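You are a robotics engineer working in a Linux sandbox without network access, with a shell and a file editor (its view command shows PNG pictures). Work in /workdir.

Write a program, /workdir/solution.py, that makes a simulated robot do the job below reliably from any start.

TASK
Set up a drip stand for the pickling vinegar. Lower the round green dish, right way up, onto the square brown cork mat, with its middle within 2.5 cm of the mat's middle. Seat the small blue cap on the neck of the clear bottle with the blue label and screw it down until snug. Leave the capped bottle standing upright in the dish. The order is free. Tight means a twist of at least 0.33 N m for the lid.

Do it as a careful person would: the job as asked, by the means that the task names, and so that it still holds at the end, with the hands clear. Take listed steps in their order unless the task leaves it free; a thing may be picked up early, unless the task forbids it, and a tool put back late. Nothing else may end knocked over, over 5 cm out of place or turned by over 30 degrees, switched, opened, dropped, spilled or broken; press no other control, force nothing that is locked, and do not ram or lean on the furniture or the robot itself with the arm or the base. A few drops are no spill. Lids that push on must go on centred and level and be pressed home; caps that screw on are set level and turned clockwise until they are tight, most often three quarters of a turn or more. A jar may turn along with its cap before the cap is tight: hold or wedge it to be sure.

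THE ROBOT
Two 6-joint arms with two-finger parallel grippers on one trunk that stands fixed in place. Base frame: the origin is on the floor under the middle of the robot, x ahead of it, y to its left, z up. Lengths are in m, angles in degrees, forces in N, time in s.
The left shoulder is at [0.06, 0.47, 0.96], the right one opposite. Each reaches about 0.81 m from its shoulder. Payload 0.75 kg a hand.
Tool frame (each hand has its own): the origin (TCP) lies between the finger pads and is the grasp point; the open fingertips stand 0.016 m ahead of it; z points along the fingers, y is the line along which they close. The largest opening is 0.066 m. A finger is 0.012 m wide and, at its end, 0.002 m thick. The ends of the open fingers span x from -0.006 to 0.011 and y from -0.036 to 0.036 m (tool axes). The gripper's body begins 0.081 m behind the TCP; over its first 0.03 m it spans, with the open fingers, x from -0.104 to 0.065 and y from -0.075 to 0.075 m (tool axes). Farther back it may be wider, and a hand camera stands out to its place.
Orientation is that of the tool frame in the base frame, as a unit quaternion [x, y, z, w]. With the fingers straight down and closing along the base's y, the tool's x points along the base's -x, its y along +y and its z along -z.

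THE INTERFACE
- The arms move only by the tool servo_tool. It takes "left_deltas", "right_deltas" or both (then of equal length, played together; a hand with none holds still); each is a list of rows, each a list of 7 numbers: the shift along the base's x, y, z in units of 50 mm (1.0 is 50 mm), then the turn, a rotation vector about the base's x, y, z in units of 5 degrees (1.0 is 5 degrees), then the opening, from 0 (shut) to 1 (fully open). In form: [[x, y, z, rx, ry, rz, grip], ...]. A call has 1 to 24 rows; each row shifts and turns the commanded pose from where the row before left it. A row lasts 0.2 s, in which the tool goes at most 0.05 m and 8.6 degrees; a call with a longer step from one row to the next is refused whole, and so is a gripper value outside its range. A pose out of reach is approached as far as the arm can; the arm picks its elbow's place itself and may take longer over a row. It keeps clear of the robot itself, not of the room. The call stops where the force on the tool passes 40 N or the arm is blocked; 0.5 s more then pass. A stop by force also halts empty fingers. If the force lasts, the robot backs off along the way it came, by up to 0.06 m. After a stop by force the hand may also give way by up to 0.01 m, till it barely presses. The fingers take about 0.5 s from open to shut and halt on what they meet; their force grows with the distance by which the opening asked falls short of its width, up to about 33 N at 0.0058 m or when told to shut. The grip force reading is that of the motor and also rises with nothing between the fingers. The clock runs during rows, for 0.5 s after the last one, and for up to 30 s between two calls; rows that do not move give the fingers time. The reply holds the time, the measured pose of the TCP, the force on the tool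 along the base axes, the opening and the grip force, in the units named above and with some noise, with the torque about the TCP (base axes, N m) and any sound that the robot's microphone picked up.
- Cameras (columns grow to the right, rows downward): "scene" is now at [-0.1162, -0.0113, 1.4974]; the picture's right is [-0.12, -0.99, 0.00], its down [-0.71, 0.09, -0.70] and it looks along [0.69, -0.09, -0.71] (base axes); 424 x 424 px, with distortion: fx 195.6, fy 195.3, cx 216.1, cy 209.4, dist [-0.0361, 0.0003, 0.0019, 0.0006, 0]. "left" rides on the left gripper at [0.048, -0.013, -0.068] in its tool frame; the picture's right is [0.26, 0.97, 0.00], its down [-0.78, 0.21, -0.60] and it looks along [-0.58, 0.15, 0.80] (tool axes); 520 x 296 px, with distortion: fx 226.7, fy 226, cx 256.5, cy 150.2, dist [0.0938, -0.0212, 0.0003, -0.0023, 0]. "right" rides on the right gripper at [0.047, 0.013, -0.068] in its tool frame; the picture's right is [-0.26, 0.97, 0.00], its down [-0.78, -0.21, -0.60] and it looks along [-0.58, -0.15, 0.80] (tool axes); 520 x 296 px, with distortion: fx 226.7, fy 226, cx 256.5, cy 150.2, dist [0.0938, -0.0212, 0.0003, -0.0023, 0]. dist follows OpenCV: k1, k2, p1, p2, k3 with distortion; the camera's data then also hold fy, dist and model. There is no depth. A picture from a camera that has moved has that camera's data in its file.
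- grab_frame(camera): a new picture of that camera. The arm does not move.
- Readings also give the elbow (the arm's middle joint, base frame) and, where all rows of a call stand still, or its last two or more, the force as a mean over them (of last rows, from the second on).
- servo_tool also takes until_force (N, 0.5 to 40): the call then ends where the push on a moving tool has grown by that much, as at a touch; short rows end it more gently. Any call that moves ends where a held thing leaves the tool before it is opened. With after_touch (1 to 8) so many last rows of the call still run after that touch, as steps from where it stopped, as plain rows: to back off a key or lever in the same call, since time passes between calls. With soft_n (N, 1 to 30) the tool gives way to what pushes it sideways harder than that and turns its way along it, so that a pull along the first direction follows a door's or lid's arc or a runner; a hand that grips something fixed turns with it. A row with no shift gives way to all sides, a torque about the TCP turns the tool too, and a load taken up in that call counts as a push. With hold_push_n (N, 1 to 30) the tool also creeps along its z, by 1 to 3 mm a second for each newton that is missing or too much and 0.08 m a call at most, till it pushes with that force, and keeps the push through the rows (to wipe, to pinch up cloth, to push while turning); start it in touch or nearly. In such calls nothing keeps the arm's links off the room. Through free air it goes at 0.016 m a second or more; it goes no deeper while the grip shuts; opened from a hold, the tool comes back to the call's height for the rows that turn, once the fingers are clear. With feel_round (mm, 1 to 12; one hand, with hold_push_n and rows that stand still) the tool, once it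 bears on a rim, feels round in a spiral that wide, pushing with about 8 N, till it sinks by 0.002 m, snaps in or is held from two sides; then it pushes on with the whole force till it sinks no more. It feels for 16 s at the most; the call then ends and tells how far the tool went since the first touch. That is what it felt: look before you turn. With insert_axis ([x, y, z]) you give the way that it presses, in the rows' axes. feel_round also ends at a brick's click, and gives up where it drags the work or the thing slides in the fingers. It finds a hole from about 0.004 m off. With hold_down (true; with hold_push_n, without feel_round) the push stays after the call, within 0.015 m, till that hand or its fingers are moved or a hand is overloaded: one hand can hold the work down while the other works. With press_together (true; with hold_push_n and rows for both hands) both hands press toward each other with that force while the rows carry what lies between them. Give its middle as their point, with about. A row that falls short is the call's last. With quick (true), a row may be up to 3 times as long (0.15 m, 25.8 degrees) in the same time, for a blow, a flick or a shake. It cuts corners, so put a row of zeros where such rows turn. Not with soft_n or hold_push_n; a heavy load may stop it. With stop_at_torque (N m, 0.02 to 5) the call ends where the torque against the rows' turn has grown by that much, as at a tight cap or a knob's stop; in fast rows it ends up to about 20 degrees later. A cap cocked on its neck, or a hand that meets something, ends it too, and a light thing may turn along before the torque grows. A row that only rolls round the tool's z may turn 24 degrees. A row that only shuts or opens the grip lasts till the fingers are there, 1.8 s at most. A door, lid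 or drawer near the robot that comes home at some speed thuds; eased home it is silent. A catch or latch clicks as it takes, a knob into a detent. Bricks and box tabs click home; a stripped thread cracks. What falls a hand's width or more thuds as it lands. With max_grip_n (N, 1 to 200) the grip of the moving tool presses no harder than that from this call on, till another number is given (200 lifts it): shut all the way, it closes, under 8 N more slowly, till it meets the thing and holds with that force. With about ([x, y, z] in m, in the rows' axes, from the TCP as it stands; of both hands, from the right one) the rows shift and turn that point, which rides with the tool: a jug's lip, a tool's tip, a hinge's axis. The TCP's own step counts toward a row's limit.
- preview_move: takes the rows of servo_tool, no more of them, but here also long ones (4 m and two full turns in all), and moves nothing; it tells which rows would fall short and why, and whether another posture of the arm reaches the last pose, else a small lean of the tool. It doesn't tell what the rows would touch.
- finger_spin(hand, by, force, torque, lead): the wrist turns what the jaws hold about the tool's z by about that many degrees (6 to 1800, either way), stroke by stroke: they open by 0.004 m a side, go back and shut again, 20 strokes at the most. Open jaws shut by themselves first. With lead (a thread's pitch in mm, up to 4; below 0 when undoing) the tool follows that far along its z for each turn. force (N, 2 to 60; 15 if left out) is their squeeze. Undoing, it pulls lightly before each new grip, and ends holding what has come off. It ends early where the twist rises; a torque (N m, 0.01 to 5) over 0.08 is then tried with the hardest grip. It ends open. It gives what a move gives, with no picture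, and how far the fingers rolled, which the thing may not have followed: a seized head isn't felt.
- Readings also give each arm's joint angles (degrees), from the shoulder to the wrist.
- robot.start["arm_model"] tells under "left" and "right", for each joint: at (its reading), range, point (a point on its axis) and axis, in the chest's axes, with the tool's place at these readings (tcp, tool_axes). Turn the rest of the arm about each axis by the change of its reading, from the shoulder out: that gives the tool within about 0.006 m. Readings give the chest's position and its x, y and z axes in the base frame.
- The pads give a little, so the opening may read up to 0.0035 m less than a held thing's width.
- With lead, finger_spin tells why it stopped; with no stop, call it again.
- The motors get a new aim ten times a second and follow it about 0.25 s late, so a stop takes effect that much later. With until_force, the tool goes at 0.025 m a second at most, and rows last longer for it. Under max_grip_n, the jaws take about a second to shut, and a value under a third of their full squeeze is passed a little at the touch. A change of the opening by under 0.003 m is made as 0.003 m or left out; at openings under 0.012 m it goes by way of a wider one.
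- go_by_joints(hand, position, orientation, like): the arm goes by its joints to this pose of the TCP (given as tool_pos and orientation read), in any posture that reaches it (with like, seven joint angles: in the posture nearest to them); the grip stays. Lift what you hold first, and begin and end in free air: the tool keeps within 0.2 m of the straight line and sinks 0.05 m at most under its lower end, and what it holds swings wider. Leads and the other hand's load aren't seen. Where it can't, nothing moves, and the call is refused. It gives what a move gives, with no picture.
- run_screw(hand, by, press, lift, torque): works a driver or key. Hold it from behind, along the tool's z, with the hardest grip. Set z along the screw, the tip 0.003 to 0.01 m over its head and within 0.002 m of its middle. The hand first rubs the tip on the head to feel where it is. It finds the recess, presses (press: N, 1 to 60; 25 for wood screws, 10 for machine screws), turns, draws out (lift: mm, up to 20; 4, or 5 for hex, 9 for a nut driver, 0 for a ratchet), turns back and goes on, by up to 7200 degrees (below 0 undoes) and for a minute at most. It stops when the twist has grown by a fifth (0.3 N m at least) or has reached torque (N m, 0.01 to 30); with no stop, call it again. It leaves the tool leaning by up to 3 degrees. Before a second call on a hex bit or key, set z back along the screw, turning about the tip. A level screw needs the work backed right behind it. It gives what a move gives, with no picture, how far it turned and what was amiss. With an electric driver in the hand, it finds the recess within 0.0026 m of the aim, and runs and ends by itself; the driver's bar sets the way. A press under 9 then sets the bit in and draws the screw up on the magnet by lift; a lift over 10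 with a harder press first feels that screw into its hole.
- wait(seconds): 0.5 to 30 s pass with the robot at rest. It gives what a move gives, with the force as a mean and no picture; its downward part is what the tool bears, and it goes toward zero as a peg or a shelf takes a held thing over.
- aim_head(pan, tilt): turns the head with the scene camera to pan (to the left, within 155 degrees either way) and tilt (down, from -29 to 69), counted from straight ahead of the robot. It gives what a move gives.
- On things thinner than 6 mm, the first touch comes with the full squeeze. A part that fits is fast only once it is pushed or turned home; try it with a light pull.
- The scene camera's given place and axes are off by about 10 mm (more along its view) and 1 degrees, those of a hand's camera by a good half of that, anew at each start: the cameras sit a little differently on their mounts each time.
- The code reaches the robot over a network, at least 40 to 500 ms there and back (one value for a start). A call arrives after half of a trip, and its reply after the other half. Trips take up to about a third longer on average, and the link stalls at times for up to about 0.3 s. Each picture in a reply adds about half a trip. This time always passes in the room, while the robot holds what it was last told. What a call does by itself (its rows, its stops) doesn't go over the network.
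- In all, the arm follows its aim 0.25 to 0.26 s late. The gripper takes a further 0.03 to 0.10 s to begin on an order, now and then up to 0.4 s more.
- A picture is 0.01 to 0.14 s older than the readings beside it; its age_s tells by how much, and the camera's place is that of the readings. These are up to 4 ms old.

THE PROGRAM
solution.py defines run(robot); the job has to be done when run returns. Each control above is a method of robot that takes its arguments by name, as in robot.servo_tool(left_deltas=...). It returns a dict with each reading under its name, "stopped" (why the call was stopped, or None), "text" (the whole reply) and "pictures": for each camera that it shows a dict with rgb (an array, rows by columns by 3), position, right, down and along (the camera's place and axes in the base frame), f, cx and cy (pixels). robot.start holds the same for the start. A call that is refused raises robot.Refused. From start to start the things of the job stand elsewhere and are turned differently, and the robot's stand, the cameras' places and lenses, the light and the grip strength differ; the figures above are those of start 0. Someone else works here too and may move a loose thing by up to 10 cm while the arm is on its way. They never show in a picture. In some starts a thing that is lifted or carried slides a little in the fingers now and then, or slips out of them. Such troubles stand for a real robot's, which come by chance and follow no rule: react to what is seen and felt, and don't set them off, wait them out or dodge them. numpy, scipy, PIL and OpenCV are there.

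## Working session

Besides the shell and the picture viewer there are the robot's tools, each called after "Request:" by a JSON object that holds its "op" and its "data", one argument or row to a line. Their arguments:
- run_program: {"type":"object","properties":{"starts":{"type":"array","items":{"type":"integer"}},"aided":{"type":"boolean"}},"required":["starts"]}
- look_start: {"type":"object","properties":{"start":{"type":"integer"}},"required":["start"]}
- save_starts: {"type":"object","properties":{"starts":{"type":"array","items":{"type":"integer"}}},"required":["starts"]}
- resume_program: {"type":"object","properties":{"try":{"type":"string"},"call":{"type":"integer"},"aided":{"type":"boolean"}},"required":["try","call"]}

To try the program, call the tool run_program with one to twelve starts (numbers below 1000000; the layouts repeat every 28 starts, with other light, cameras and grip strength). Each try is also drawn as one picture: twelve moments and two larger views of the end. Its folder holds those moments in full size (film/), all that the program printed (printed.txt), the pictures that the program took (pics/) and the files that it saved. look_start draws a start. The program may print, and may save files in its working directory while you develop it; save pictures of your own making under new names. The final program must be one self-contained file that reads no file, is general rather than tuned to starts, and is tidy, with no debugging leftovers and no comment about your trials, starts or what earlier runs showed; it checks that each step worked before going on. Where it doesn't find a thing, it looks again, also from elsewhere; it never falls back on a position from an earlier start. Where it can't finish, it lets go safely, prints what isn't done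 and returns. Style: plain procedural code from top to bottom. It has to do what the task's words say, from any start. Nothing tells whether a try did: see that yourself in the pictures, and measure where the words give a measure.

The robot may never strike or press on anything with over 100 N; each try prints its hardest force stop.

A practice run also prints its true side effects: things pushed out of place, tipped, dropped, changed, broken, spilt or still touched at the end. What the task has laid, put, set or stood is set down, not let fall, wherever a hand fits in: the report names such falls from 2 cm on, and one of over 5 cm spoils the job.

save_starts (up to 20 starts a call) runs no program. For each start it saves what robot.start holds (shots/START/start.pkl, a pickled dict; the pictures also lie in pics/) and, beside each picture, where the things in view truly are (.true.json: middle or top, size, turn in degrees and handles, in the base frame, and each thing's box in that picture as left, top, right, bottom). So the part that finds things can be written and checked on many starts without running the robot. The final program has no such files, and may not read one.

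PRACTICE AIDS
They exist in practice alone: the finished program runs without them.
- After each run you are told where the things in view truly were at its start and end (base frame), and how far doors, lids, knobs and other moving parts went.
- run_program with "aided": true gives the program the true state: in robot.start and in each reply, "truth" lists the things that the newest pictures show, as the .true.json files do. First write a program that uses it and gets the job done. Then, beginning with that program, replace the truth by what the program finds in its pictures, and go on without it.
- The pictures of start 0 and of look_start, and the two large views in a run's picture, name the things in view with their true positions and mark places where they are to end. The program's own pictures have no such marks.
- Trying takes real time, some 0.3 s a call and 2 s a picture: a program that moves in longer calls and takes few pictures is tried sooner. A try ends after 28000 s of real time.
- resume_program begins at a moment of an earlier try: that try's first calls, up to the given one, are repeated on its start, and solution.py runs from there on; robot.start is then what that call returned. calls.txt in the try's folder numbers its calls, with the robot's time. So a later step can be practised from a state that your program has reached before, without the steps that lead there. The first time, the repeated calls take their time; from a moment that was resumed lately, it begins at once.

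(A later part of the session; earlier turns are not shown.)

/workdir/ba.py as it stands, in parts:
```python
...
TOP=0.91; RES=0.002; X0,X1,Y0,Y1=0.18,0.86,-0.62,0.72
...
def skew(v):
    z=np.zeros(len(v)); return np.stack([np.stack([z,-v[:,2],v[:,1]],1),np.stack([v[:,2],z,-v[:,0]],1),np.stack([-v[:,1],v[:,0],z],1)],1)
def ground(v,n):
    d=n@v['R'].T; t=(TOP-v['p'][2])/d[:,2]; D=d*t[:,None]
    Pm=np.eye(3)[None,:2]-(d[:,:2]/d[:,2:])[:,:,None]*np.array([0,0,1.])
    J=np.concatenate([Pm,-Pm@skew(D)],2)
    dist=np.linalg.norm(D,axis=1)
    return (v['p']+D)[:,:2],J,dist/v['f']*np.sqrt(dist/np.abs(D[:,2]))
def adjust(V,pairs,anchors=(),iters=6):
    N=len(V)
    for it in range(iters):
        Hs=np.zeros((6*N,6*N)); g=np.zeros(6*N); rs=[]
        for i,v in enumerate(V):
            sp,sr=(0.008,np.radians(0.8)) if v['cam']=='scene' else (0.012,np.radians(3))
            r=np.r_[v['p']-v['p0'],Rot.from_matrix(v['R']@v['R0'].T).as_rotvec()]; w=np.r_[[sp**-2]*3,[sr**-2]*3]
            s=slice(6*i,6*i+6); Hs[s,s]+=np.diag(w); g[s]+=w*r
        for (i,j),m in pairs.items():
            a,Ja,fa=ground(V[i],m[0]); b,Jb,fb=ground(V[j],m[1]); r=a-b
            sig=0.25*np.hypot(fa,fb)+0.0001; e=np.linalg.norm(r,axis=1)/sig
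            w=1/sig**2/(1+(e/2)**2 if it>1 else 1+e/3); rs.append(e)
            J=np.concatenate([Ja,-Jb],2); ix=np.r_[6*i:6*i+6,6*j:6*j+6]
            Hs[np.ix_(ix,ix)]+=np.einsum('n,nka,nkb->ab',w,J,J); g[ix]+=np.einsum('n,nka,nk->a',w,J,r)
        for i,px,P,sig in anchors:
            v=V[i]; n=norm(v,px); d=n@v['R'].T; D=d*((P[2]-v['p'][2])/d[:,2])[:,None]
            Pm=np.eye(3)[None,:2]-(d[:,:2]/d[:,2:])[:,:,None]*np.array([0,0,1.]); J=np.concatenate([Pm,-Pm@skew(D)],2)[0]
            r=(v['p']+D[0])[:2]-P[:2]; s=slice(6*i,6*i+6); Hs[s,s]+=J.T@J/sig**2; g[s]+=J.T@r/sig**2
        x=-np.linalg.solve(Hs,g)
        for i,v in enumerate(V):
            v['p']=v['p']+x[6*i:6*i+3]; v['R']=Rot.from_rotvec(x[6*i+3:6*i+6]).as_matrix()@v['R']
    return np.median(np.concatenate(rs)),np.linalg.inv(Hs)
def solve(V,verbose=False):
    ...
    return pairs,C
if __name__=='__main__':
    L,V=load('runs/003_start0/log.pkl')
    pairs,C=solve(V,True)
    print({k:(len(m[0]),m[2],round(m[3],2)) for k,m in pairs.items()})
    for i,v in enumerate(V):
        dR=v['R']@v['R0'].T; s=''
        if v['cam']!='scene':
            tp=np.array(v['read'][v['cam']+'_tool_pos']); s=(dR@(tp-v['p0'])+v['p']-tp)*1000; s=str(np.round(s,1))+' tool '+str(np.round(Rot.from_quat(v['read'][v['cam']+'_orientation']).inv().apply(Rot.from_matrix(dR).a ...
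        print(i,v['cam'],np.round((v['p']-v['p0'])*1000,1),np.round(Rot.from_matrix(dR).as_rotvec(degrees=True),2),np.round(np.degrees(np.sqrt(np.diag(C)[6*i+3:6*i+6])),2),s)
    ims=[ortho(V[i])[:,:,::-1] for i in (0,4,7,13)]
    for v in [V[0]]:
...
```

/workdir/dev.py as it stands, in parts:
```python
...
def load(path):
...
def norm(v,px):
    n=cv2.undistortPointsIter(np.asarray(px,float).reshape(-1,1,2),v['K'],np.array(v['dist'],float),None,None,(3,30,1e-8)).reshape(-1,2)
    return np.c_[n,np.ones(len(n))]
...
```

Request:
{"op": "run_program", "data": {
  "starts": [0,1,2,3,5,6],
  "aided": true
}}

```text
start 0: the program ran to its end; ended at 62 s after 51 calls; force stops 0; side effects: none; picture: runs/004_start0/film.png
truly, at the start (base frame, m): nut dish middle [0.483, -0.318, 0.93], turned -47.0 degrees; cork trivet middle [0.432, 0.001, 0.913], turned 5.0 degrees; condiment bottle middle [0.477, 0.176, 1.026], turned -175.0 degrees; nut dish top [0.483, -0.318, 0.914], turned -47.0 degrees; apple ring middle [0.41, -0.58, 0.913], turned -90.0 degrees; popping corn cup middle [0.44, 0.65, 0.94], turned -90.0 degrees; apple ring middle [0.485, -0.58, 0.913], turned -90.0 degrees; lid middle [0.47, 0.27, 0.919], turned -90.0 degrees; apple ring middle [0.56, -0.58, 0.913], turned -90.0 degrees; lid middle [0.675, -0.5, 0.999], turned -90.0 degrees; popper switch middle [0.563, 0.73, 0.954], turned to 0.0 degrees (shut 0.0, open 60.0); screw-top jelly jar middle [0.675, -0.5, 0.956], turned -90.0 degrees; pint canning jar middle [0.645, -0.27, 0.971], turned -90.0 degrees
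truly, at the end (base frame, m): nut dish middle [0.483, -0.318, 0.93], turned -47.0 degrees; cork trivet middle [0.432, 0.001, 0.913], turned 5.0 degrees; condiment bottle middle [0.477, 0.176, 1.026], turned -175.0 degrees; nut dish top [0.483, -0.318, 0.914], turned -47.0 degrees; popping corn cup middle [0.44, 0.65, 0.94], turned -90.0 degrees; popper switch middle [0.563, 0.73, 0.954], turned to 0.0 degrees (shut 0.0, open 60.0); hot air popcorn popper middle [0.649, 0.73, 1.02], turned -90.0 degrees; popper hood middle [0.648, 0.769, 1.169], turned to -0.0 degrees (shut 0.0, open 100.0); apple ring middle [0.41, -0.58, 0.913], turned -90.0 degrees; pint canning jar middle [0.645, -0.27, 0.971], turned -90.0 degrees; apple ring middle [0.485, -0.58, 0.913], turned -90.0 degrees; lid middle [0.675, -0.5, 0.999], turned -90.0 degrees; apple ring middle [0.56, -0.58, 0.913], turned -90.0 degrees; screw-top jelly jar middle [0.675, -0.5, 0.956], turned -90.0 degrees; tongs middle [0.631, -0.054, 0.925], turned -80.0 degrees; lid middle [0.47, 0.27, 0.919], turned -90.0 degrees
truly, parts that move: popper switch turns from 0 (shut) to 60 (open) degrees: 0 at the start, 0 to 0 on the way, 0 at the end; popper hood turns from 0 (shut) to 100 (open) degrees: -0 at the start, -0 to -0 on the way, -0 at the end; jar cabinet right drawer slides from 0 (shut) to 368 (open) mm: 0 at the start, 0 to 0 on the way, 0 at the end; window cabinet right drawer slides from 0 (shut) to 368 (open) mm: 0 at the start, 0 to 0 on the way, 0 at the end; window cabinet left drawer slides from 0 (shut) to 368 (open) mm: 0 at the start, 0 to 0 on the way, 0 at the end

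start 1: the program ran to its end; ended at 39 s after 51 calls; force stops 0; side effects: none; picture: runs/004_start1/film.png
truly, at the start (base frame, m): nut dish middle [0.382, -0.25, 0.93], turned -105.0 degrees; cork trivet middle [0.365, -0.006, 0.913], turned -78.0 degrees; condiment bottle middle [0.488, 0.182, 1.026], turned 120.0 degrees; nut dish top [0.382, -0.25, 0.914], turned -105.0 degrees; apple ring middle [0.31, -0.58, 0.913], turned -90.0 degrees; apple ring middle [0.385, -0.58, 0.913], turned -90.0 degrees; popping corn cup middle [0.34, 0.65, 0.94], turned -90.0 degrees; apple ring middle [0.46, -0.58, 0.913], turned -90.0 degrees; lid middle [0.37, 0.27, 0.919], turned -90.0 degrees; lid middle [0.63, -0.465, 0.999], turned -90.0 degrees; screw-top jelly jar middle [0.63, -0.465, 0.956], turned -90.0 degrees; hot air popcorn popper middle [0.549, 0.73, 1.02], turned -90.0 degrees; pint canning jar middle [0.6, -0.235, 0.971], turned -90.0 degrees; jar cabinet right drawer middle [0.462, 0.424, 0.755], slid to 0.0 (shut 0.0, open 0.368); window cabinet right drawer middle [0.463, -0.534, 0.756], slid to 0.0 (shut 0.0, open 0.368)
truly, at the end (base frame, m): nut dish middle [0.382, -0.25, 0.93], turned -105.0 degrees; cork trivet middle [0.365, -0.006, 0.913], turned -78.0 degrees; condiment bottle middle [0.488, 0.182, 1.026], turned 120.0 degrees; nut dish top [0.382, -0.25, 0.914], turned -105.0 degrees; popping corn cup middle [0.34, 0.65, 0.94], turned -90.0 degrees; hot air popcorn popper middle [0.549, 0.73, 1.02], turned -90.0 degrees; popper hood middle [0.548, 0.769, 1.169], turned to -0.0 degrees (shut 0.0, open 100.0); pint canning jar middle [0.6, -0.235, 0.971], turned -90.0 degrees; lid middle [0.63, -0.465, 0.999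], turned -90.0 degrees; apple ring middle [0.385, -0.58, 0.913], turned -90.0 degrees; apple ring middle [0.31, -0.58, 0.913], turned -90.0 degrees; apple ring middle [0.46, -0.58, 0.913], turned -90.0 degrees; screw-top jelly jar middle [0.63, -0.465, 0.956], turned -90.0 degrees; jar cabinet right drawer middle [0.462, 0.424, 0.755], slid to 0.0 (shut 0.0, open 0.368); lid middle [0.37, 0.27, 0.919], turned -90.0 degrees; hot air popcorn popper cord middle [0.787, 0.688, 0.95]
truly, parts that move: jar cabinet right drawer slides from 0 (shut) to 368 (open) mm: 0 at the start, 0 to 0 on the way, 0 at the end; window cabinet right drawer slides from 0 (shut) to 368 (open) mm: 0 at the start, 0 to 0 on the way, 0 at the end; popper switch turns from 0 (shut) to 60 (open) degrees: 0 at the start, 0 to 0 on the way, 0 at the end; popper hood turns from 0 (shut) to 100 (open) degrees: -0 at the start, -0 to -0 on the way, -0 at the end; window cabinet left drawer slides from 0 (shut) to 368 (open) mm: 0 at the start, 0 to 0 on the way, 0 at the end

start 2: the program ran to its end; ended at 39 s after 51 calls; force stops 0; side effects: none; picture: runs/004_start2/film.png
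truly, at the start (base frame, m): nut dish middle [0.525, -0.243, 0.93], turned -109.0 degrees; cork trivet middle [0.435, 0.045, 0.913], turned -158.0 degrees; condiment bottle middle [0.534, 0.215, 1.026], turned 89.0 degrees; nut dish top [0.525, -0.243, 0.914], turned -109.0 degrees; apple ring middle [0.36, -0.58, 0.913], turned -90.0 degrees; apple ring middle [0.435, -0.58, 0.913], turned -90.0 degrees; popping corn cup middle [0.39, 0.65, 0.94], turned -90.0 degrees; lid middle [0.42, 0.27, 0.919], turned -90.0 degrees; apple ring middle [0.51, -0.58, 0.913], turned -90.0 degrees; popper switch middle [0.513, 0.73, 0.954], turned to 0.0 degrees (shut 0.0, open 60.0); popper hood middle [0.598, 0.769, 1.169], turned to -0.0 degrees (shut 0.0, open 100.0); hot air popcorn popper middle [0.599, 0.73, 1.02], turned -90.0 degrees
truly, at the end (base frame, m): nut dish middle [0.525, -0.243, 0.93], turned -109.0 degrees; cork trivet middle [0.435, 0.045, 0.913], turned -158.0 degrees; condiment bottle middle [0.534, 0.215, 1.026], turned 89.0 degrees; nut dish top [0.525, -0.243, 0.914], turned -109.0 degrees; popping corn cup middle [0.39, 0.65, 0.94], turned -90.0 degrees; popper switch middle [0.513, 0.73, 0.954], turned to 0.0 degrees (shut 0.0, open 60.0); hot air popcorn popper middle [0.599, 0.73, 1.02], turned -90.0 degrees; popper hood middle [0.598, 0.769, 1.169], turned to -0.0 degrees (shut 0.0, open 100.0); apple ring middle [0.36, -0.58, 0.913], turned -90.0 degrees; apple ring middle [0.435, -0.58, 0.913], turned -90.0 degrees; apple ring middle [0.51, -0.58, 0.913], turned -90.0 degrees; pint canning jar middle [0.691, -0.27, 0.971], turned -90.0 degrees; lid middle [0.721, -0.5, 0.999], turned -90.0 degrees; jar cabinet right drawer middle [0.512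, 0.424, 0.755], slid to 0.0 (shut 0.0, open 0.368); lid middle [0.42, 0.27, 0.919], turned -90.0 degrees; jar cabinet left drawer middle [0.512, 0.916, 0.755], slid to 0.0 (shut 0.0, open 0.368)
truly, parts that move: popper switch turns from 0 (shut) to 60 (open) degrees: 0 at the start, 0 to 0 on the way, 0 at the end; popper hood turns from 0 (shut) to 100 (open) degrees: -0 at the start, -0 to -0 on the way, -0 at the end; jar cabinet right drawer slides from 0 (shut) to 368 (open) mm: 0 at the start, 0 to 0 on the way, 0 at the end; window cabinet right drawer slides from 0 (shut) to 368 (open) mm: 0 at the start, 0 to 0 on the way, 0 at the end; window cabinet left drawer slides from 0 (shut) to 368 (open) mm: 0 at the start, 0 to 0 on the way, 0 at the end; jar cabinet left drawer slides from 0 (shut) to 368 (open) mm: 0 at the start, 0 to 0 on the way, 0 at the end

start 3: the program ran to its end; ended at 42 s after 51 calls; force stops 0; side effects: none; picture: runs/004_start3/film.png
truly, at the start (base frame, m): nut dish middle [0.373, -0.295, 0.93], turned -74.0 degrees; cork trivet middle [0.403, 0.007, 0.913], turned -87.0 degrees; condiment bottle middle [0.441, 0.186, 1.026], turned -110.0 degrees; nut dish top [0.373, -0.295, 0.914], turned -74.0 degrees; apple ring middle [0.36, -0.53, 0.913], turned -90.0 degrees; apple ring middle [0.435, -0.53, 0.913], turned -90.0 degrees; lid middle [0.42, 0.32, 0.919], turned -90.0 degrees; apple ring middle [0.51, -0.53, 0.913], turned -90.0 degrees; popping corn cup middle [0.39, 0.7, 0.94], turned -90.0 degrees; lid middle [0.637, -0.45, 0.999], turned -90.0 degrees; screw-top jelly jar middle [0.637, -0.45, 0.956], turned -90.0 degrees; popper switch middle [0.513, 0.78, 0.954], turned to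 0.0 degrees (shut 0.0, open 60.0); pint canning jar middle [0.607, -0.22, 0.971], turned -90.0 degrees
truly, at the end (base frame, m): nut dish middle [0.373, -0.295, 0.93], turned -74.0 degrees; cork trivet middle [0.403, 0.007, 0.913], turned -87.0 degrees; condiment bottle middle [0.441, 0.186, 1.026], turned -110.0 degrees; nut dish top [0.373, -0.295, 0.914], turned -74.0 degrees; popping corn cup middle [0.39, 0.7, 0.94], turned -90.0 degrees; popper switch middle [0.513, 0.78, 0.954], turned to 0.0 degrees (shut 0.0, open 60.0); hot air popcorn popper middle [0.599, 0.78, 1.02], turned -90.0 degrees; popper hood middle [0.598, 0.819, 1.169], turned to -0.0 degrees (shut 0.0, open 100.0); apple ring middle [0.36, -0.53, 0.913], turned -90.0 degrees; apple ring middle [0.435, -0.53, 0.913], turned -90.0 degrees; lid middle [0.637, -0.45, 0.999], turned -90.0 degrees; pint canning jar middle [0.607, -0.22, 0.971], turned -90.0 degrees; apple ring middle [0.51, -0.53, 0.913], turned -90.0 degrees; screw-top jelly jar middle [0.637, -0.45, 0.956], turned -90.0 degrees; lid middle [0.42, 0.32, 0.919], turned -90.0 degrees; jar cabinet right drawer middle [0.512, 0.474, 0.755], slid to 0.0 (shut 0.0, open 0.368)
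truly, parts that move: popper switch turns from 0 (shut) to 60 (open) degrees: 0 at the start, 0 to 0 on the way, 0 at the end; popper hood turns from 0 (shut) to 100 (open) degrees: -0 at the start, -0 to -0 on the way, -0 at the end; jar cabinet right drawer slides from 0 (shut) to 368 (open) mm: 0 at the start, 0 to 0 on the way, 0 at the end; window cabinet right drawer slides from 0 (shut) to 368 (open) mm: 0 at the start, 0 to 0 on the way, 0 at the end; window cabinet left drawer slides from 0 (shut) to 368 (open) mm: 0 at the start, 0 to 0 on the way, 0 at the end

start 5: the program ran to its end; ended at 45 s after 51 calls; force stops 0; side effects: none; picture: runs/004_start5/film.png
truly, at the start (base frame, m): nut dish middle [0.368, -0.274, 0.93], turned 82.0 degrees; cork trivet middle [0.329, -0.07, 0.913], turned -90.0 degrees; condiment bottle middle [0.391, 0.142, 1.026], turned -158.0 degrees; nut dish top [0.368, -0.274, 0.914], turned 82.0 degrees; popping corn cup middle [0.34, 0.6, 0.94], turned -90.0 degrees; apple ring middle [0.31, -0.63, 0.913], turned -90.0 degrees; apple ring middle [0.385, -0.63, 0.913], turned -90.0 degrees; lid middle [0.559, -0.55, 0.999], turned -90.0 degrees; apple ring middle [0.46, -0.63, 0.913], turned -90.0 degrees; popper switch middle [0.463, 0.68, 0.954], turned to 0.0 degrees (shut 0.0, open 60.0); pint canning jar middle [0.529, -0.32, 0.971], turned -90.0 degrees; screw-top jelly jar middle [0.559, -0.55, 0.956], turned -90.0 degrees; lid middle [0.37, 0.22, 0.919], turned -90.0 degrees; popper hood middle [0.548, 0.719, 1.169], turned to -0.0 degrees (shut 0.0, open 100.0); hot air popcorn popper middle [0.549, 0.68, 1.02], turned -90.0 degrees; syrup pitcher middle [0.679, -0.573, 0.96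], turned -90.0 degrees
truly, at the end (base frame, m): nut dish middle [0.368, -0.274, 0.93], turned 82.0 degrees; cork trivet middle [0.329, -0.07, 0.913], turned -90.0 degrees; condiment bottle middle [0.391, 0.142, 1.026], turned -158.0 degrees; nut dish top [0.368, -0.274, 0.914], turned 82.0 degrees; popper switch middle [0.463, 0.68, 0.954], turned to 0.0 degrees (shut 0.0, open 60.0); popping corn cup middle [0.34, 0.6, 0.94], turned -90.0 degrees; hot air popcorn popper middle [0.549, 0.68, 1.02], turned -90.0 degrees; popper hood middle [0.548, 0.719, 1.169], turned to -0.0 degrees (shut 0.0, open 100.0); pint canning jar middle [0.529, -0.32, 0.971], turned -90.0 degrees; lid middle [0.559, -0.55, 0.999], turned -90.0 degrees; screw-top jelly jar middle [0.559, -0.55, 0.956], turned -90.0 degrees; tongs middle [0.515, -0.104, 0.925], turned -80.0 degrees; apple ring middle [0.385, -0.63, 0.913], turned -90.0 degrees; apple ring middle [0.31, -0.63, 0.913], turned -90.0 degrees; apple ring middle [0.46, -0.63, 0.913], turned -90.0 degrees; crumpled cloth middle [0.679, -0.418, 0.942], turned -90.0 degrees
truly, parts that move: popper switch turns from 0 (shut) to 60 (open) degrees: 0 at the start, 0 to 0 on the way, 0 at the end; popper hood turns from 0 (shut) to 100 (open) degrees: -0 at the start, -0 to -0 on the way, -0 at the end; jar cabinet right drawer slides from 0 (shut) to 368 (open) mm: 0 at the start, 0 to 0 on the way, 0 at the end; window cabinet left drawer slides from 0 (shut) to 368 (open) mm: 0 at the start, 0 to 0 on the way, 0 at the end

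start 6: the program ran to its end; ended at 55 s after 51 calls; force stops 0; side effects: none; picture: runs/004_start6/film.png
truly, at the start (base frame, m): nut dish middle [0.447, -0.317, 0.93], turned 39.0 degrees; cork trivet middle [0.406, -0.061, 0.913], turned 82.0 degrees; condiment bottle middle [0.372, 0.109, 1.026], turned 14.0 degrees; nut dish top [0.447, -0.317, 0.914], turned 39.0 degrees; popping corn cup middle [0.39, 0.6, 0.94], turned -90.0 degrees; apple ring middle [0.36, -0.63, 0.913], turned -90.0 degrees; apple ring middle [0.435, -0.63, 0.913], turned -90.0 degrees; apple ring middle [0.51, -0.63, 0.913], turned -90.0 degrees; popper switch middle [0.513, 0.68, 0.954], turned to 0.0 degrees (shut 0.0, open 60.0); lid middle [0.42, 0.22, 0.919], turned -90.0 degrees; lid middle [0.641, -0.55, 0.999], turned -90.0 degrees; popper hood middle [0.598, 0.719, 1.169], turned to -0.0 degrees (shut 0.0, open 100.0); pint canning jar middle [0.611, -0.32, 0.971], turned -90.0 degrees; hot air popcorn popper middle [0.599, 0.68, 1.02], turned -90.0 degrees; screw-top jelly jar middle [0.641, -0.55, 0.956], turned -90.0 degrees
truly, at the end (base frame, m): nut dish middle [0.447, -0.317, 0.93], turned 39.0 degrees; cork trivet middle [0.406, -0.061, 0.913], turned 82.0 degrees; condiment bottle middle [0.372, 0.109, 1.026], turned 14.0 degrees; nut dish top [0.447, -0.317, 0.914], turned 39.0 degrees; popping corn cup middle [0.39, 0.6, 0.94], turned -90.0 degrees; popper switch middle [0.513, 0.68, 0.954], turned to 0.0 degrees (shut 0.0, open 60.0); hot air popcorn popper middle [0.599, 0.68, 1.02], turned -90.0 degrees; popper hood middle [0.598, 0.719, 1.169], turned to -0.0 degrees (shut 0.0, open 100.0); pint canning jar middle [0.611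, -0.32, 0.971], turned -90.0 degrees; lid middle [0.641, -0.55, 0.999], turned -90.0 degrees; apple ring middle [0.36, -0.63, 0.913], turned -90.0 degrees; apple ring middle [0.435, -0.63, 0.913], turned -90.0 degrees; screw-top jelly jar middle [0.641, -0.55, 0.956], turned -90.0 degrees; apple ring middle [0.51, -0.63, 0.913], turned -90.0 degrees; tongs middle [0.597, -0.104, 0.925], turned -80.0 degrees; jar cabinet left drawer middle [0.512, 0.866, 0.755], slid to 0.0 (shut 0.0, open 0.368)
truly, parts that move: popper switch turns from 0 (shut) to 60 (open) degrees: 0 at the start, 0 to 0 on the way, 0 at the end; popper hood turns from 0 (shut) to 100 (open) degrees: -0 at the start, -0 to -0 on the way, -0 at the end; jar cabinet right drawer slides from 0 (shut) to 368 (open) mm: 0 at the start, 0 to 0 on the way, 0 at the end; window cabinet left drawer slides from 0 (shut) to 368 (open) mm: 0 at the start, 0 to 0 on the way, 0 at the end; jar cabinet left drawer slides from 0 (shut) to 368 (open) mm: 0 at the start, 0 to 0 on the way, 0 at the end
```

```bash
ls /workdir/runs
```

```text
003_start0
004_start0
004_start1
004_start2
004_start3
004_start5
004_start6
```

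```bash
cd /workdir; python3 - <<'E'
s=open('ba.py').read()
old=s[s.index("            a,Ja,fa=ground(V[i],m[0])"):s.index("            Hs[np.ix_(ix,ix)]")]
new='''            if V[i]['p'][2]>V[j]['p'][2]: i,j,m=j,i,(m[1],m[0])
            a,Ja,fa=ground(V[i],m[0]); D=np.c_[a,np.full(len(a),TOP)]-V[j]['p']; X=D@V[j]['R']
            n=X/X[:,2:]; r=(n-m[1])[:,:2]; Q=((np.eye(3)[None,:2]-n[:,:2,None]*np.array([0,0,1.]))/X[:,2,None,None])@V[j]['R'].T
            sig=0.3/V[j]['f']; e=np.linalg.norm(r,axis=1)/sig
            w=1/sig**2/(1+(e/2)**2 if it>1 else 1+e/3); rs.append(e)
            J=np.concatenate([Q[:,:,:2]@Ja,-Q,Q@skew(D)],2); ix=np.r_[6*i:6*i+6,6*j:6*j+6]
'''
s=s.replace(old,new)
s=s[:s.index("if __name__")]+'''if __name__=='__main__':
    import sys
    for d in sys.argv[1:]:
        L,V=load(d+'/log.pkl')
        pairs,C=solve(V,False)
        for i,v in enumerate(V):
            v['sd']=np.sqrt(np.diag(C)[6*i:6*i+6]); v['n']=sum(len(m[0]) for k,m in pairs.items() if i in k)
            for k in ('flat','gray','mask'): v.pop(k)
        pickle.dump((V,pairs),open(d+'/ba.pkl','wb'))
'''
open('ba.py','w').write(s)
E
export OMP_NUM_THREADS=1; (python3 ba.py runs/004_start{0,1,2} & python3 ba.py runs/004_start{3,5,6}; wait)
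cat > t2.py <<'E'
from dev import *
import sys
V,pairs=pickle.load(open(sys.argv[1]+'/ba.pkl','rb'))
for c in ('scene','left','right'):
  for i,v in enumerate(V):
    if v['cam']!=c: continue
    dR=v['R']@v['R0'].T; s=''
    if v['cam']!='scene':
        tp=np.array(v['read'][v['cam']+'_tool_pos']); s=(dR@(tp-v['p0'])+v['p']-tp)*1000; Ri=Rot.from_quat(v['read'][v['cam']+'_orientation']).inv()
        print(i,c[0],v['n'],np.round(s,1),np.round(Ri.apply(s),1),np.round(Ri.apply(Rot.from_matrix(dR).as_rotvec(degrees=True)),2),np.round(v['read'][v['cam']+'_joint angles'])[[0,1,3,4,5,6]])
    else: print(i,v['cam'],np.round((v['p']-v['p0'])*1000,1),np.round(Rot.from_matrix(dR).as_rotvec(degrees=True),2))
E
python3 t2.py runs/004_start1
```

```text
0 scene [ 4.3 -2.8  2.6] [ 0.13 -0.2  -0.74]
2 l 1870 [0.2 3.2 5.7] [-0.2  3.2 -5.7] [-2.71  2.6   0.34] [  0. -19.  91.   0. 109.   0.]
3 l 1670 [1.1 1.  5.8] [-1.1  1.  -5.8] [-2.7   2.59  0.4 ] [  0.  -2.  75.   0. 107.   0.]
5 l 1530 [1.1 1.3 4.4] [-1.1  1.3 -4.4] [-2.8   2.59  1.24] [ 0. -0. 92.  0. 88.  0.]
7 l 795 [0.7 7.2 4.5] [ 6.5  3.1 -4.6] [0.93 3.84 1.21] [ -0.  -0.  92.   0.  88. -70.]
9 l 459 [ 5.5 -1.3  4.9] [-2.6 -5.  -4.9] [-3.4  -0.25  0.95] [ 0.  0. 86. -1. 94. 50.]
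11 l 1671 [0.7 1.8 5.3] [-0.4  1.9 -5.3] [-2.4   3.01  0.81] [  0.   0.  82.  -0.  98. -10.]
13 l 1173 [-1.   2.4 -1.8] [2.  2.2 1. ] [-1.5   3.06  2.09] [ -1. -26. 116.   5.  67. -12.]
15 l 2017 [-0.1 -2.2 -7.5] [ 5.5 -2.2  5.1] [0.37 3.13 2.76] [ -6. -40. 134.  20.  40. -27.]
17 l 462 [ 4.1 -4.4 -8.1] [ 5.9 -4.3  6.9] [0.42 2.46 2.98] [  2. -34. 140. -11.   8.  12.]
19 l 535 [ 3.8 -5.6 -8.3] [ 6.1 -5.6  6.8] [0.68 2.58 3.08] [  2. -34. 140.  -5.   7.   5.]
21 l 471 [ 4.3 -3.8 -7.7] [ 5.4 -3.8  7. ] [0.34 2.4  3.04] [  3. -34. 140. -16.   8.  17.]
23 l 428 [  3.3 -10.5  -8.2] [  5.6 -10.3   7. ] [2.13 2.43 3.19] [ -1. -30. 138.  35.   8. -38.]
25 l 705 [ 2.3 -6.8 -8.8] [ 6.5 -6.5  6.7] [1.16 2.8  3.02] [ -1. -34. 135.  20.  18. -22.]
27 l 847 [ 1.7 -3.9 -8.5] [ 6.1 -3.6  6.3] [0.7  2.78 2.97] [  4. -35. 133.  13.  23. -16.]
29 l 759 [-2.7 -2.2 -8.5] [ 6.8 -4.4  4.3] [3.77 2.43 1.06] [ -23.  -17.  119.   63.   74. -103.]
31 l 0 [0. 0. 0.] [0. 0. 0.] [0. 0. 0.] [  -2.  -33.  150.  150.   30. -140.]
33 l 0 [0. 0. 0.] [0. 0. 0.] [0. 0. 0.] [   8.  -13.  139.  175.   42. -161.]
35 l 0 [0. 0. 0.] [0. 0. 0.] [0. 0. 0.] [ -35.  -24.  140.  119.   22. -117.]
1 r 558 [-5.  -6.9 -0.9] [ 4.9 -6.9  0.9] [ 2.81  0.13 -3.05] [ -0. -19.  91.   0. 109.   0.]
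4 r 608 [-2.8 -4.9 -1.4] [ 3.4 -4.5  1.5] [ 2.79  0.19 -3.13] [  8.  -1.  74.  -0. 108.   0.]
6 r 530 [-1.7 -4.2 -2.7] [ 2.9 -3.5  2.7] [ 2.78  0.23 -4.22] [18.  3. 87.  0. 89.  0.]
8 r 504 [ 2.8 -6.1 -3.2] [-6.2 -2.6  3.2] [ 0.75 -2.77 -4.25] [19.  4. 87. -1. 89. 61.]
10 r 439 [-6.  -7.2 -2.7] [8.3 4.3 2.8] [ 1.34  3.42 -3.82] [ 18.   4.  82.   0.  95. -60.]
12 r 1222 [-2.3  1.4 -3.1] [0.6 2.6 3.1] [ 2.49  0.27 -3.22] [ 45.  21.  54.   0. 105.  -0.]
14 r 996 [-1.8  3.6 -2.2] [-0.4  3.8  2.6] [ 2.19  0.17 -5.41] [48.  8. 82. -0. 67.  0.]
16 r 1163 [-4.8  7.8  0. ] [-1.6  8.8  1.8] [ 0.56  0.1  -6.88] [ 48.  -5. 107.  -1.  29.   1.]
18 r 530 [-7.6 10.3  1.5] [-2.5 12.5  2.1] [-1.18  0.14 -6.92] [ 49.  -6. 118.  -5.   1.   5.]
20 r 619 [-9.  12.   3.1] [-3.2 14.9  0.3] [-1.28  0.03 -6.89] [ 52.  -6. 117. -58.   9.  63.]
22 r 570 [-8.4 11.   1.7] [-2.6 13.7  1.4] [-0.97 -0.06 -7.14] [ 50.  -6. 116. -23.   6.  24.]
24 r 551 [-8.5 11.4  2.2] [-2.9 14.   1.4] [-1.01 -0.   -7.11] [ 50.  -6. 116. -30.   6.  32.]
26 r 412 [-10.4  10.7   2.7] [-2.6 14.9 -0. ] [-1.4   0.14 -7.13] [ 51.  -6. 119. -52.   3.  54.]
28 r 336 [-11.3  11.1   2. ] [-1.8 15.9 -0. ] [-1.36  0.08 -7.14] [ 51.  -6. 119. -59.   3.  61.]
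30 r 458 [-5.2 11.8  5.2] [ 4.6 13.1  1.1] [-1.47 -0.08 -7.05] [ 55.  -7. 116. -46.  15.  99.]
32 r 788 [-2.5  5.5  1.1] [-2.1  5.8  0.4] [ 1.23 -0.06 -6.43] [ 45. -14. 106.  -5.  43.   6.]
34 r 596 [-0.7  3.9  1.3] [-1.8  3.7 -0.1] [ 1.26 -0.13 -6.49] [ 32. -12. 102.  -6.  43.   7.]
36 r 625 [-0.8 -3.5 -0.7] [ 1.8 -3.2  0.2] [ 2.59 -0.26 -4.58] [ 22. -13.  94.  -1.  83.   7.]
```

```bash
cd /workdir; cat > t3.py <<'E'
from dev import *
L,V=load('runs/004_start1/log.pkl')
cmd={h:[np.array(L[0][2][h+'_tool_pos']),Rot.from_quat(L[0][2][h+'_orientation'])] for h in('left','right')}
for k,(n,kw,r) in enumerate(L):
    if n!='servo_tool': continue
    s=f"{k} t={r['t']} n={len(kw['left_deltas'])}"
    for h in cmd:
        for row in kw[h+'_deltas']:
            cmd[h][0]=cmd[h][0]+np.array(row[:3])*0.05; cmd[h][1]=Rot.from_rotvec(np.array(row[3:6])*5,degrees=True)*cmd[h][1]
        s+=f" {h} {np.round((r[h+'_tool_pos']-cmd[h][0])*1000)} {np.round((Rot.from_quat(r[h+'_orientation'])*cmd[h][1].inv()).as_rotvec(degrees=True),1)}"
    print(s,[l for l in r['text'].split('\n') if not l.startswith(('left_','right_','t:','chest','head','left joints','right joints'))])
E
python3 t3.py
```

```text
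1 t=2.0 n=7 left [-3. -1. -2.] [-0.   0.3  0.1] right [-2. -2. -0.] [-0.1  0.2 -0.3] []
4 t=4.3 n=8 left [-2. -1.  3.] [-0.  -0.3  0.1] right [-1. -1.  3.] [ 0.1 -0.3 -0.1] []
7 t=7.6 n=13 left [-2. -1. -0.] [-0.4  0.2 -0. ] right [-1.  0.  0.] [-0.7 -0.1  0.1] []
10 t=12.5 n=21 left [-2.  1. -1.] [0.6 0.4 0.1] right [-2.  0. -1.] [ 0.2  0.6 -0.1] []
13 t=15.6 n=12 left [-3. -1. -1.] [0.1 0.1 0.1] right [ 1. -2. -1.] [ 0.2  0.2 -0.1] []
16 t=17.7 n=7 left [ 1. -0. -4.] [ 0.1  0.9 -0.1] right [  3.   1. -14.] [-1.3  1.3 -0. ] []
19 t=19.8 n=7 left [ 0.  0. -3.] [-0.2  0.5 -0.1] right [  3.   2. -13.] [-1.1  1.1  0.1] []
22 t=21.3 n=6 left [-6.  1.  4.] [-0.3  0.8 -0.5] right [ 1.  2. -8.] [-0.8  0.6  0.3] ["left hand out of reach, approached as far as the arm can: row 3 (row 3: the arm can't take that pose from this posture; short by 0.004 m and 1.0 degrees)"]
25 t=23.1 n=9 left [ -6.  -1. -17.] [ -3.6 -11.8  33.2] right [ -0.  -1. -31.] [ 5.8 -7.7 28.1] ["left hand out of reach, approached as far as the arm can: row 1 (row 1: the arm can't take that pose from this posture; short by 0.003 m and 5.0 degrees)"]
28 t=24.4 n=12 left [ -6.   1. -18.] [  4.7 -21.6 -25.1] right [ -1.   1. -31.] [ 16.5  -8.8 -27.4] ["left hand out of reach, approached as far as the arm can: row 1 (row 1: the arm can't take that pose from this posture; short by 0.0 m and 6.0 degrees)"]
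31 t=25.6 n=9 left [-92.  -1. -39.] [  0.2 -21.5  -4.9] right [-39. -49.  -9.] [-3.9  4.2 -2.2] ["right hand out of reach, approached as far as the arm can: row 1 (row 1: the arm can't take that pose from this posture; short by 0.01 m and 5.0 degrees)"]
34 t=26.9 n=8 left [  -8.   17. -127.] [ -3.2 -32.2  -0.5] right [ 41. -47.   9.] [-10.7   9.4  -8.7] ["right hand out of reach, approached as far as the arm can: row 1 (row 1: the arm can't take that pose from this posture; short by 0.005 m and 1.0 degrees)"]
37 t=27.8 n=10 left [  45.  181. -144.] [-19.7 -48.   24.3] right [ 40.  22. -31.] [ 5.2 -3.1 -4. ] ["right hand out of reach, approached as far as the arm can: row 1 (row 1: the arm can't take that pose from this posture; short by 0.011 m and 3.0 degrees)"]
40 t=30.7 n=11 left [  41.  177. -135.] [-52.8 -17.2  17.9] right [ 37.  19. -30.] [-0.7 -2.3 -8.3] []
43 t=33.8 n=12 left [  47.  180. -137.] [-31.8 -40.1  27.4] right [ 38.  24. -33.] [ 3.2 -4.4 -3.8] []
46 t=35.3 n=9 left [ -13.  202. -138.] [-30.1 -36.3  24.5] right [ -8.  55. -23.] [ 2.2 -6.3  3.6] ['left hand out of reach, approached as far as the arm can: row 4 (row 4: joint 4 at its end (1 is at the shoulder); short by 0.008 m and 1.0 degrees)']
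49 t=38.4 n=12 left [ -10.  199. -141.] [ -2.4 -46.8  25. ] right [ -1.  56. -30.] [ 1.9 -5.5  3.1] []
```

```bash
cd /workdir; cat > kin.py <<'E'
from dev import *
JI=[0,1,3,4,5,6]
def axes(model,q):
    """joint points and axes (base frame) at joint readings q, plus tcp and tool axes"""
    R=np.eye(3); t=np.array([0,0,0.96]); P=[];A=[]
    for j in JI:
        a=R@np.array(model['axis'][j]); a/=np.linalg.norm(a); p=R@np.array(model['point'][j])+t
        P.append(p);A.append(a)
        S=Rot.from_rotvec(a*np.radians(q[j]-model['at'][j])).as_matrix(); R=S@R; t=S@(t-p)+p
    return np.array(P),np.array(A),R@np.array(model['tcp'])+t,R@np.array(model['tool_axes']).T
def gravity(P,A,tcp):
    # unit-less gravity moments about each joint
    coms=[(1,(P[1]+P[2])/2,0.8),(2,(P[2]+P[3])/2,0.35),(3,(P[3]+P[4])/2,0.4),(4,P[5]*0.6+P[4]*0.4,0.12),(5,P[5]*0.8+tcp*0.2,0.55)]
    return np.array([sum(m*9.8*A[j]@np.cross(c-P[j],[0,0,-1]) for k,c,m in coms if k>=j) for j in range(6)])
E
cat > t4.py <<'E'
from kin import *
import sys
for d in sys.argv[1:]:
  V,pairs=pickle.load(open(d+'/ba.pkl','rb')); M=V[0]['read']['arm_model']
  for mode in (0,1):
    rows=[];ys=[];meta=[]
    NP=15
    for v in V:
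        if v['cam']=='scene' or v['n']<150: continue
        h=v['cam']; q=v['read'][h+'_joint angles']; P,A,tcp,Rt=axes(M[h],q); o=NP*(h=='right')
        J=np.zeros((6,2*NP+4))
        Jq=np.r_[np.cross(A,v['p0']-P).T,A.T]
        J[:,o:o+6]=Jq; J[:3,o+6:o+9]=Rt; J[3:,o+9:o+12]=Rt
        tau=gravity(P,A,tcp)
        if mode: J[:,o+12:o+15]=(Jq*tau)[:,[1,2,4]]
        c=v['p0']-[0.4,0,0.91]
        J[0,-4]=1;J[1,-3]=1;J[:3,-2]=np.cross([0,0,1],c);J[5,-2]=1;J[:3,-1]=c
        rows.append(J); ys.append(np.r_[v['p']-v['p0'],Rot.from_matrix(v['R']@v['R0'].T).as_rotvec()]); meta.append((h,np.round(q)[JI],np.round(tau,2)))
    w=np.array([1/0.001]*3+[1/np.radians(0.15)]*3)
    pr=np.r_[np.tile(np.r_[np.radians([1,1,1,3,3,3]),[0.004]*3,np.radians([0.5]*3),np.radians([0.3,0.3,1.0])],2),0.01,0.01,0.02,0.02]
    A_=np.vstack([J*w[:,None] for J in rows]+[np.diag(1/pr)]); b=np.concatenate([y*w for y in ys]+[np.zeros(len(pr))])
    x=np.linalg.lstsq(A_,b,rcond=None)[0]
    res=np.array([y-J@x for J,y in zip(rows,ys)])*np.r_[[1000]*3,[57.3]*3]
    print(d,mode,'rms',np.round(res.std(0),2),'max',np.round(abs(res).max(0),1))
    if mode:
      for o in (0,NP): print('   dq',np.round(np.degrees(x[o:o+6]),2),'cam',np.round(x[o+6:o+9]*1000,1),np.round(np.degrees(x[o+9:o+12]),2),'compl',np.round(np.degrees(x[o+12:o+15]),2))
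      print('   gauge',x[-4:])
      if len(sys.argv)==2:
        for m,r in zip(meta,res): print(m[0][0],m[1],m[2],np.round(r,1))
E
python3 t4.py runs/004_start*
```

```text
runs/004_start0 0 rms [0.46 0.53 0.34 0.05 0.06 0.06] max [1.6 1.8 0.7 0.1 0.1 0.1]
runs/004_start0 1 rms [0.48 0.53 0.33 0.05 0.05 0.06] max [1.7 1.8 0.7 0.1 0.2 0.1]
   dq [ 0.34 -0.04 -0.01  0.29 -1.54  2.49] cam [ 1.2 -4.1  8.7] [ 0.26 -0.03 -0.02] compl [ 0.01 -0.    0.06]
   dq [-0.96  0.12 -0.05  1.43  1.21 -0.43] cam [-3.2  2.5  4.5] [-0.14 -0.3  -0.04] compl [-0.01  0.   -0.16]
   gauge [-0.0027  0.0035  0.0035  0.0085]
runs/004_start1 0 rms [0.56 0.59 0.38 0.07 0.08 0.05] max [2.  1.1 0.8 0.2 0.3 0.1]
runs/004_start1 1 rms [0.5  0.58 0.36 0.07 0.07 0.05] max [1.9 1.2 0.8 0.2 0.3 0.1]
   dq [ 0.29 -0.06 -0.04 -2.73  1.99  0.27] cam [ 3.2 -3.3 -3.9] [-0.08  0.5   0.03] compl [ 0.    0.06 -0.05]
   dq [ 1.81  0.06 -0.61 -3.41 -0.15 -3.31] cam [-1.9  3.4  4.4] [-0.6   0.53 -0.14] compl [ 0.04  0.06 -0.21]
   gauge [ 0.0034 -0.006  -0.02    0.0074]
runs/004_start2 0 rms [0.53 0.56 0.55 0.07 0.1  0.08] max [1.5 1.4 1.3 0.2 0.2 0.3]
runs/004_start2 1 rms [0.5  0.55 0.54 0.07 0.07 0.07] max [1.5 1.4 1.2 0.2 0.1 0.2]
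   dq [-2.43 -0.45  0.3   5.68 -1.64 -5.1 ] cam [ 2.7 -5.5  3.8] [ 0.04 -0.36  0.18] compl [0.01 0.05 0.41]
   dq [-1.02 -0.19  0.79  4.41 -2.4  -0.29] cam [ 5.3  0.1 -3.2] [-0.03 -0.11  0.  ] compl [-0.03 -0.17 -0.04]
   gauge [ 0.0011 -0.0002  0.0055  0.0009]
runs/004_start3 0 rms [0.48 0.58 0.51 0.08 0.08 0.04] max [2.  1.8 1.6 0.2 0.2 0.1]
runs/004_start3 1 rms [0.46 0.59 0.5  0.08 0.08 0.03] max [1.9 1.8 1.4 0.2 0.3 0.1]
   dq [-0.43  0.03  0.05  0.97 -0.71  2.03] cam [ 0.  -1.5  2.1] [ 0.11  0.58 -0.04] compl [ 0.   -0.02  0.07]
   dq [ 0.51 -0.38  0.21 -0.97 -2.09  2.24] cam [-5.3 -2.   5.3] [0.14 0.37 0.08] compl [ 0.02  0.05 -0.05]
   gauge [-0.0035 -0.0027 -0.0064  0.0093]
runs/004_start5 0 rms [0.51 0.72 0.48 0.06 0.06 0.07] max [1.9 1.9 1.6 0.1 0.2 0.2]
runs/004_start5 1 rms [0.51 0.71 0.45 0.06 0.06 0.07] max [1.9 1.9 1.6 0.1 0.2 0.2]
   dq [-0.06 -0.52  0.65  0.4   0.97 -1.6 ] cam [-0.5 -2.4  3. ] [ 0.01 -0.26  0.11] compl [ 0.04 -0.04  0.2 ]
   dq [ 0.17 -0.26  0.26  0.37  1.37 -0.65] cam [ 4.9 -4.6  5.3] [0.29 0.39 0.05] compl [0.03 0.01 0.04]
   gauge [0.0029 0.0033 0.0022 0.0038]
runs/004_start6 0 rms [0.79 0.9  0.34 0.07 0.08 0.07] max [3.1 2.4 0.8 0.2 0.2 0.1]
runs/004_start6 1 rms [0.8  0.9  0.33 0.07 0.05 0.07] max [3.2 2.4 0.8 0.2 0.1 0.1]
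   dq [-0.16 -0.28  0.44 -0.06  1.61 -0.4 ] cam [-10.3   3.6   4.4] [-0.6  -0.43  0.01] compl [0.01 0.02 0.05]
   dq [-0.65 -0.04  0.67  3.13  1.07  0.25] cam [-1.1 -2.5 -5.8] [-0.31 -0.1   0.05] compl [-0.03 -0.12 -0.14]
   gauge [ 0.0003  0.002   0.0083 -0.0087]
```

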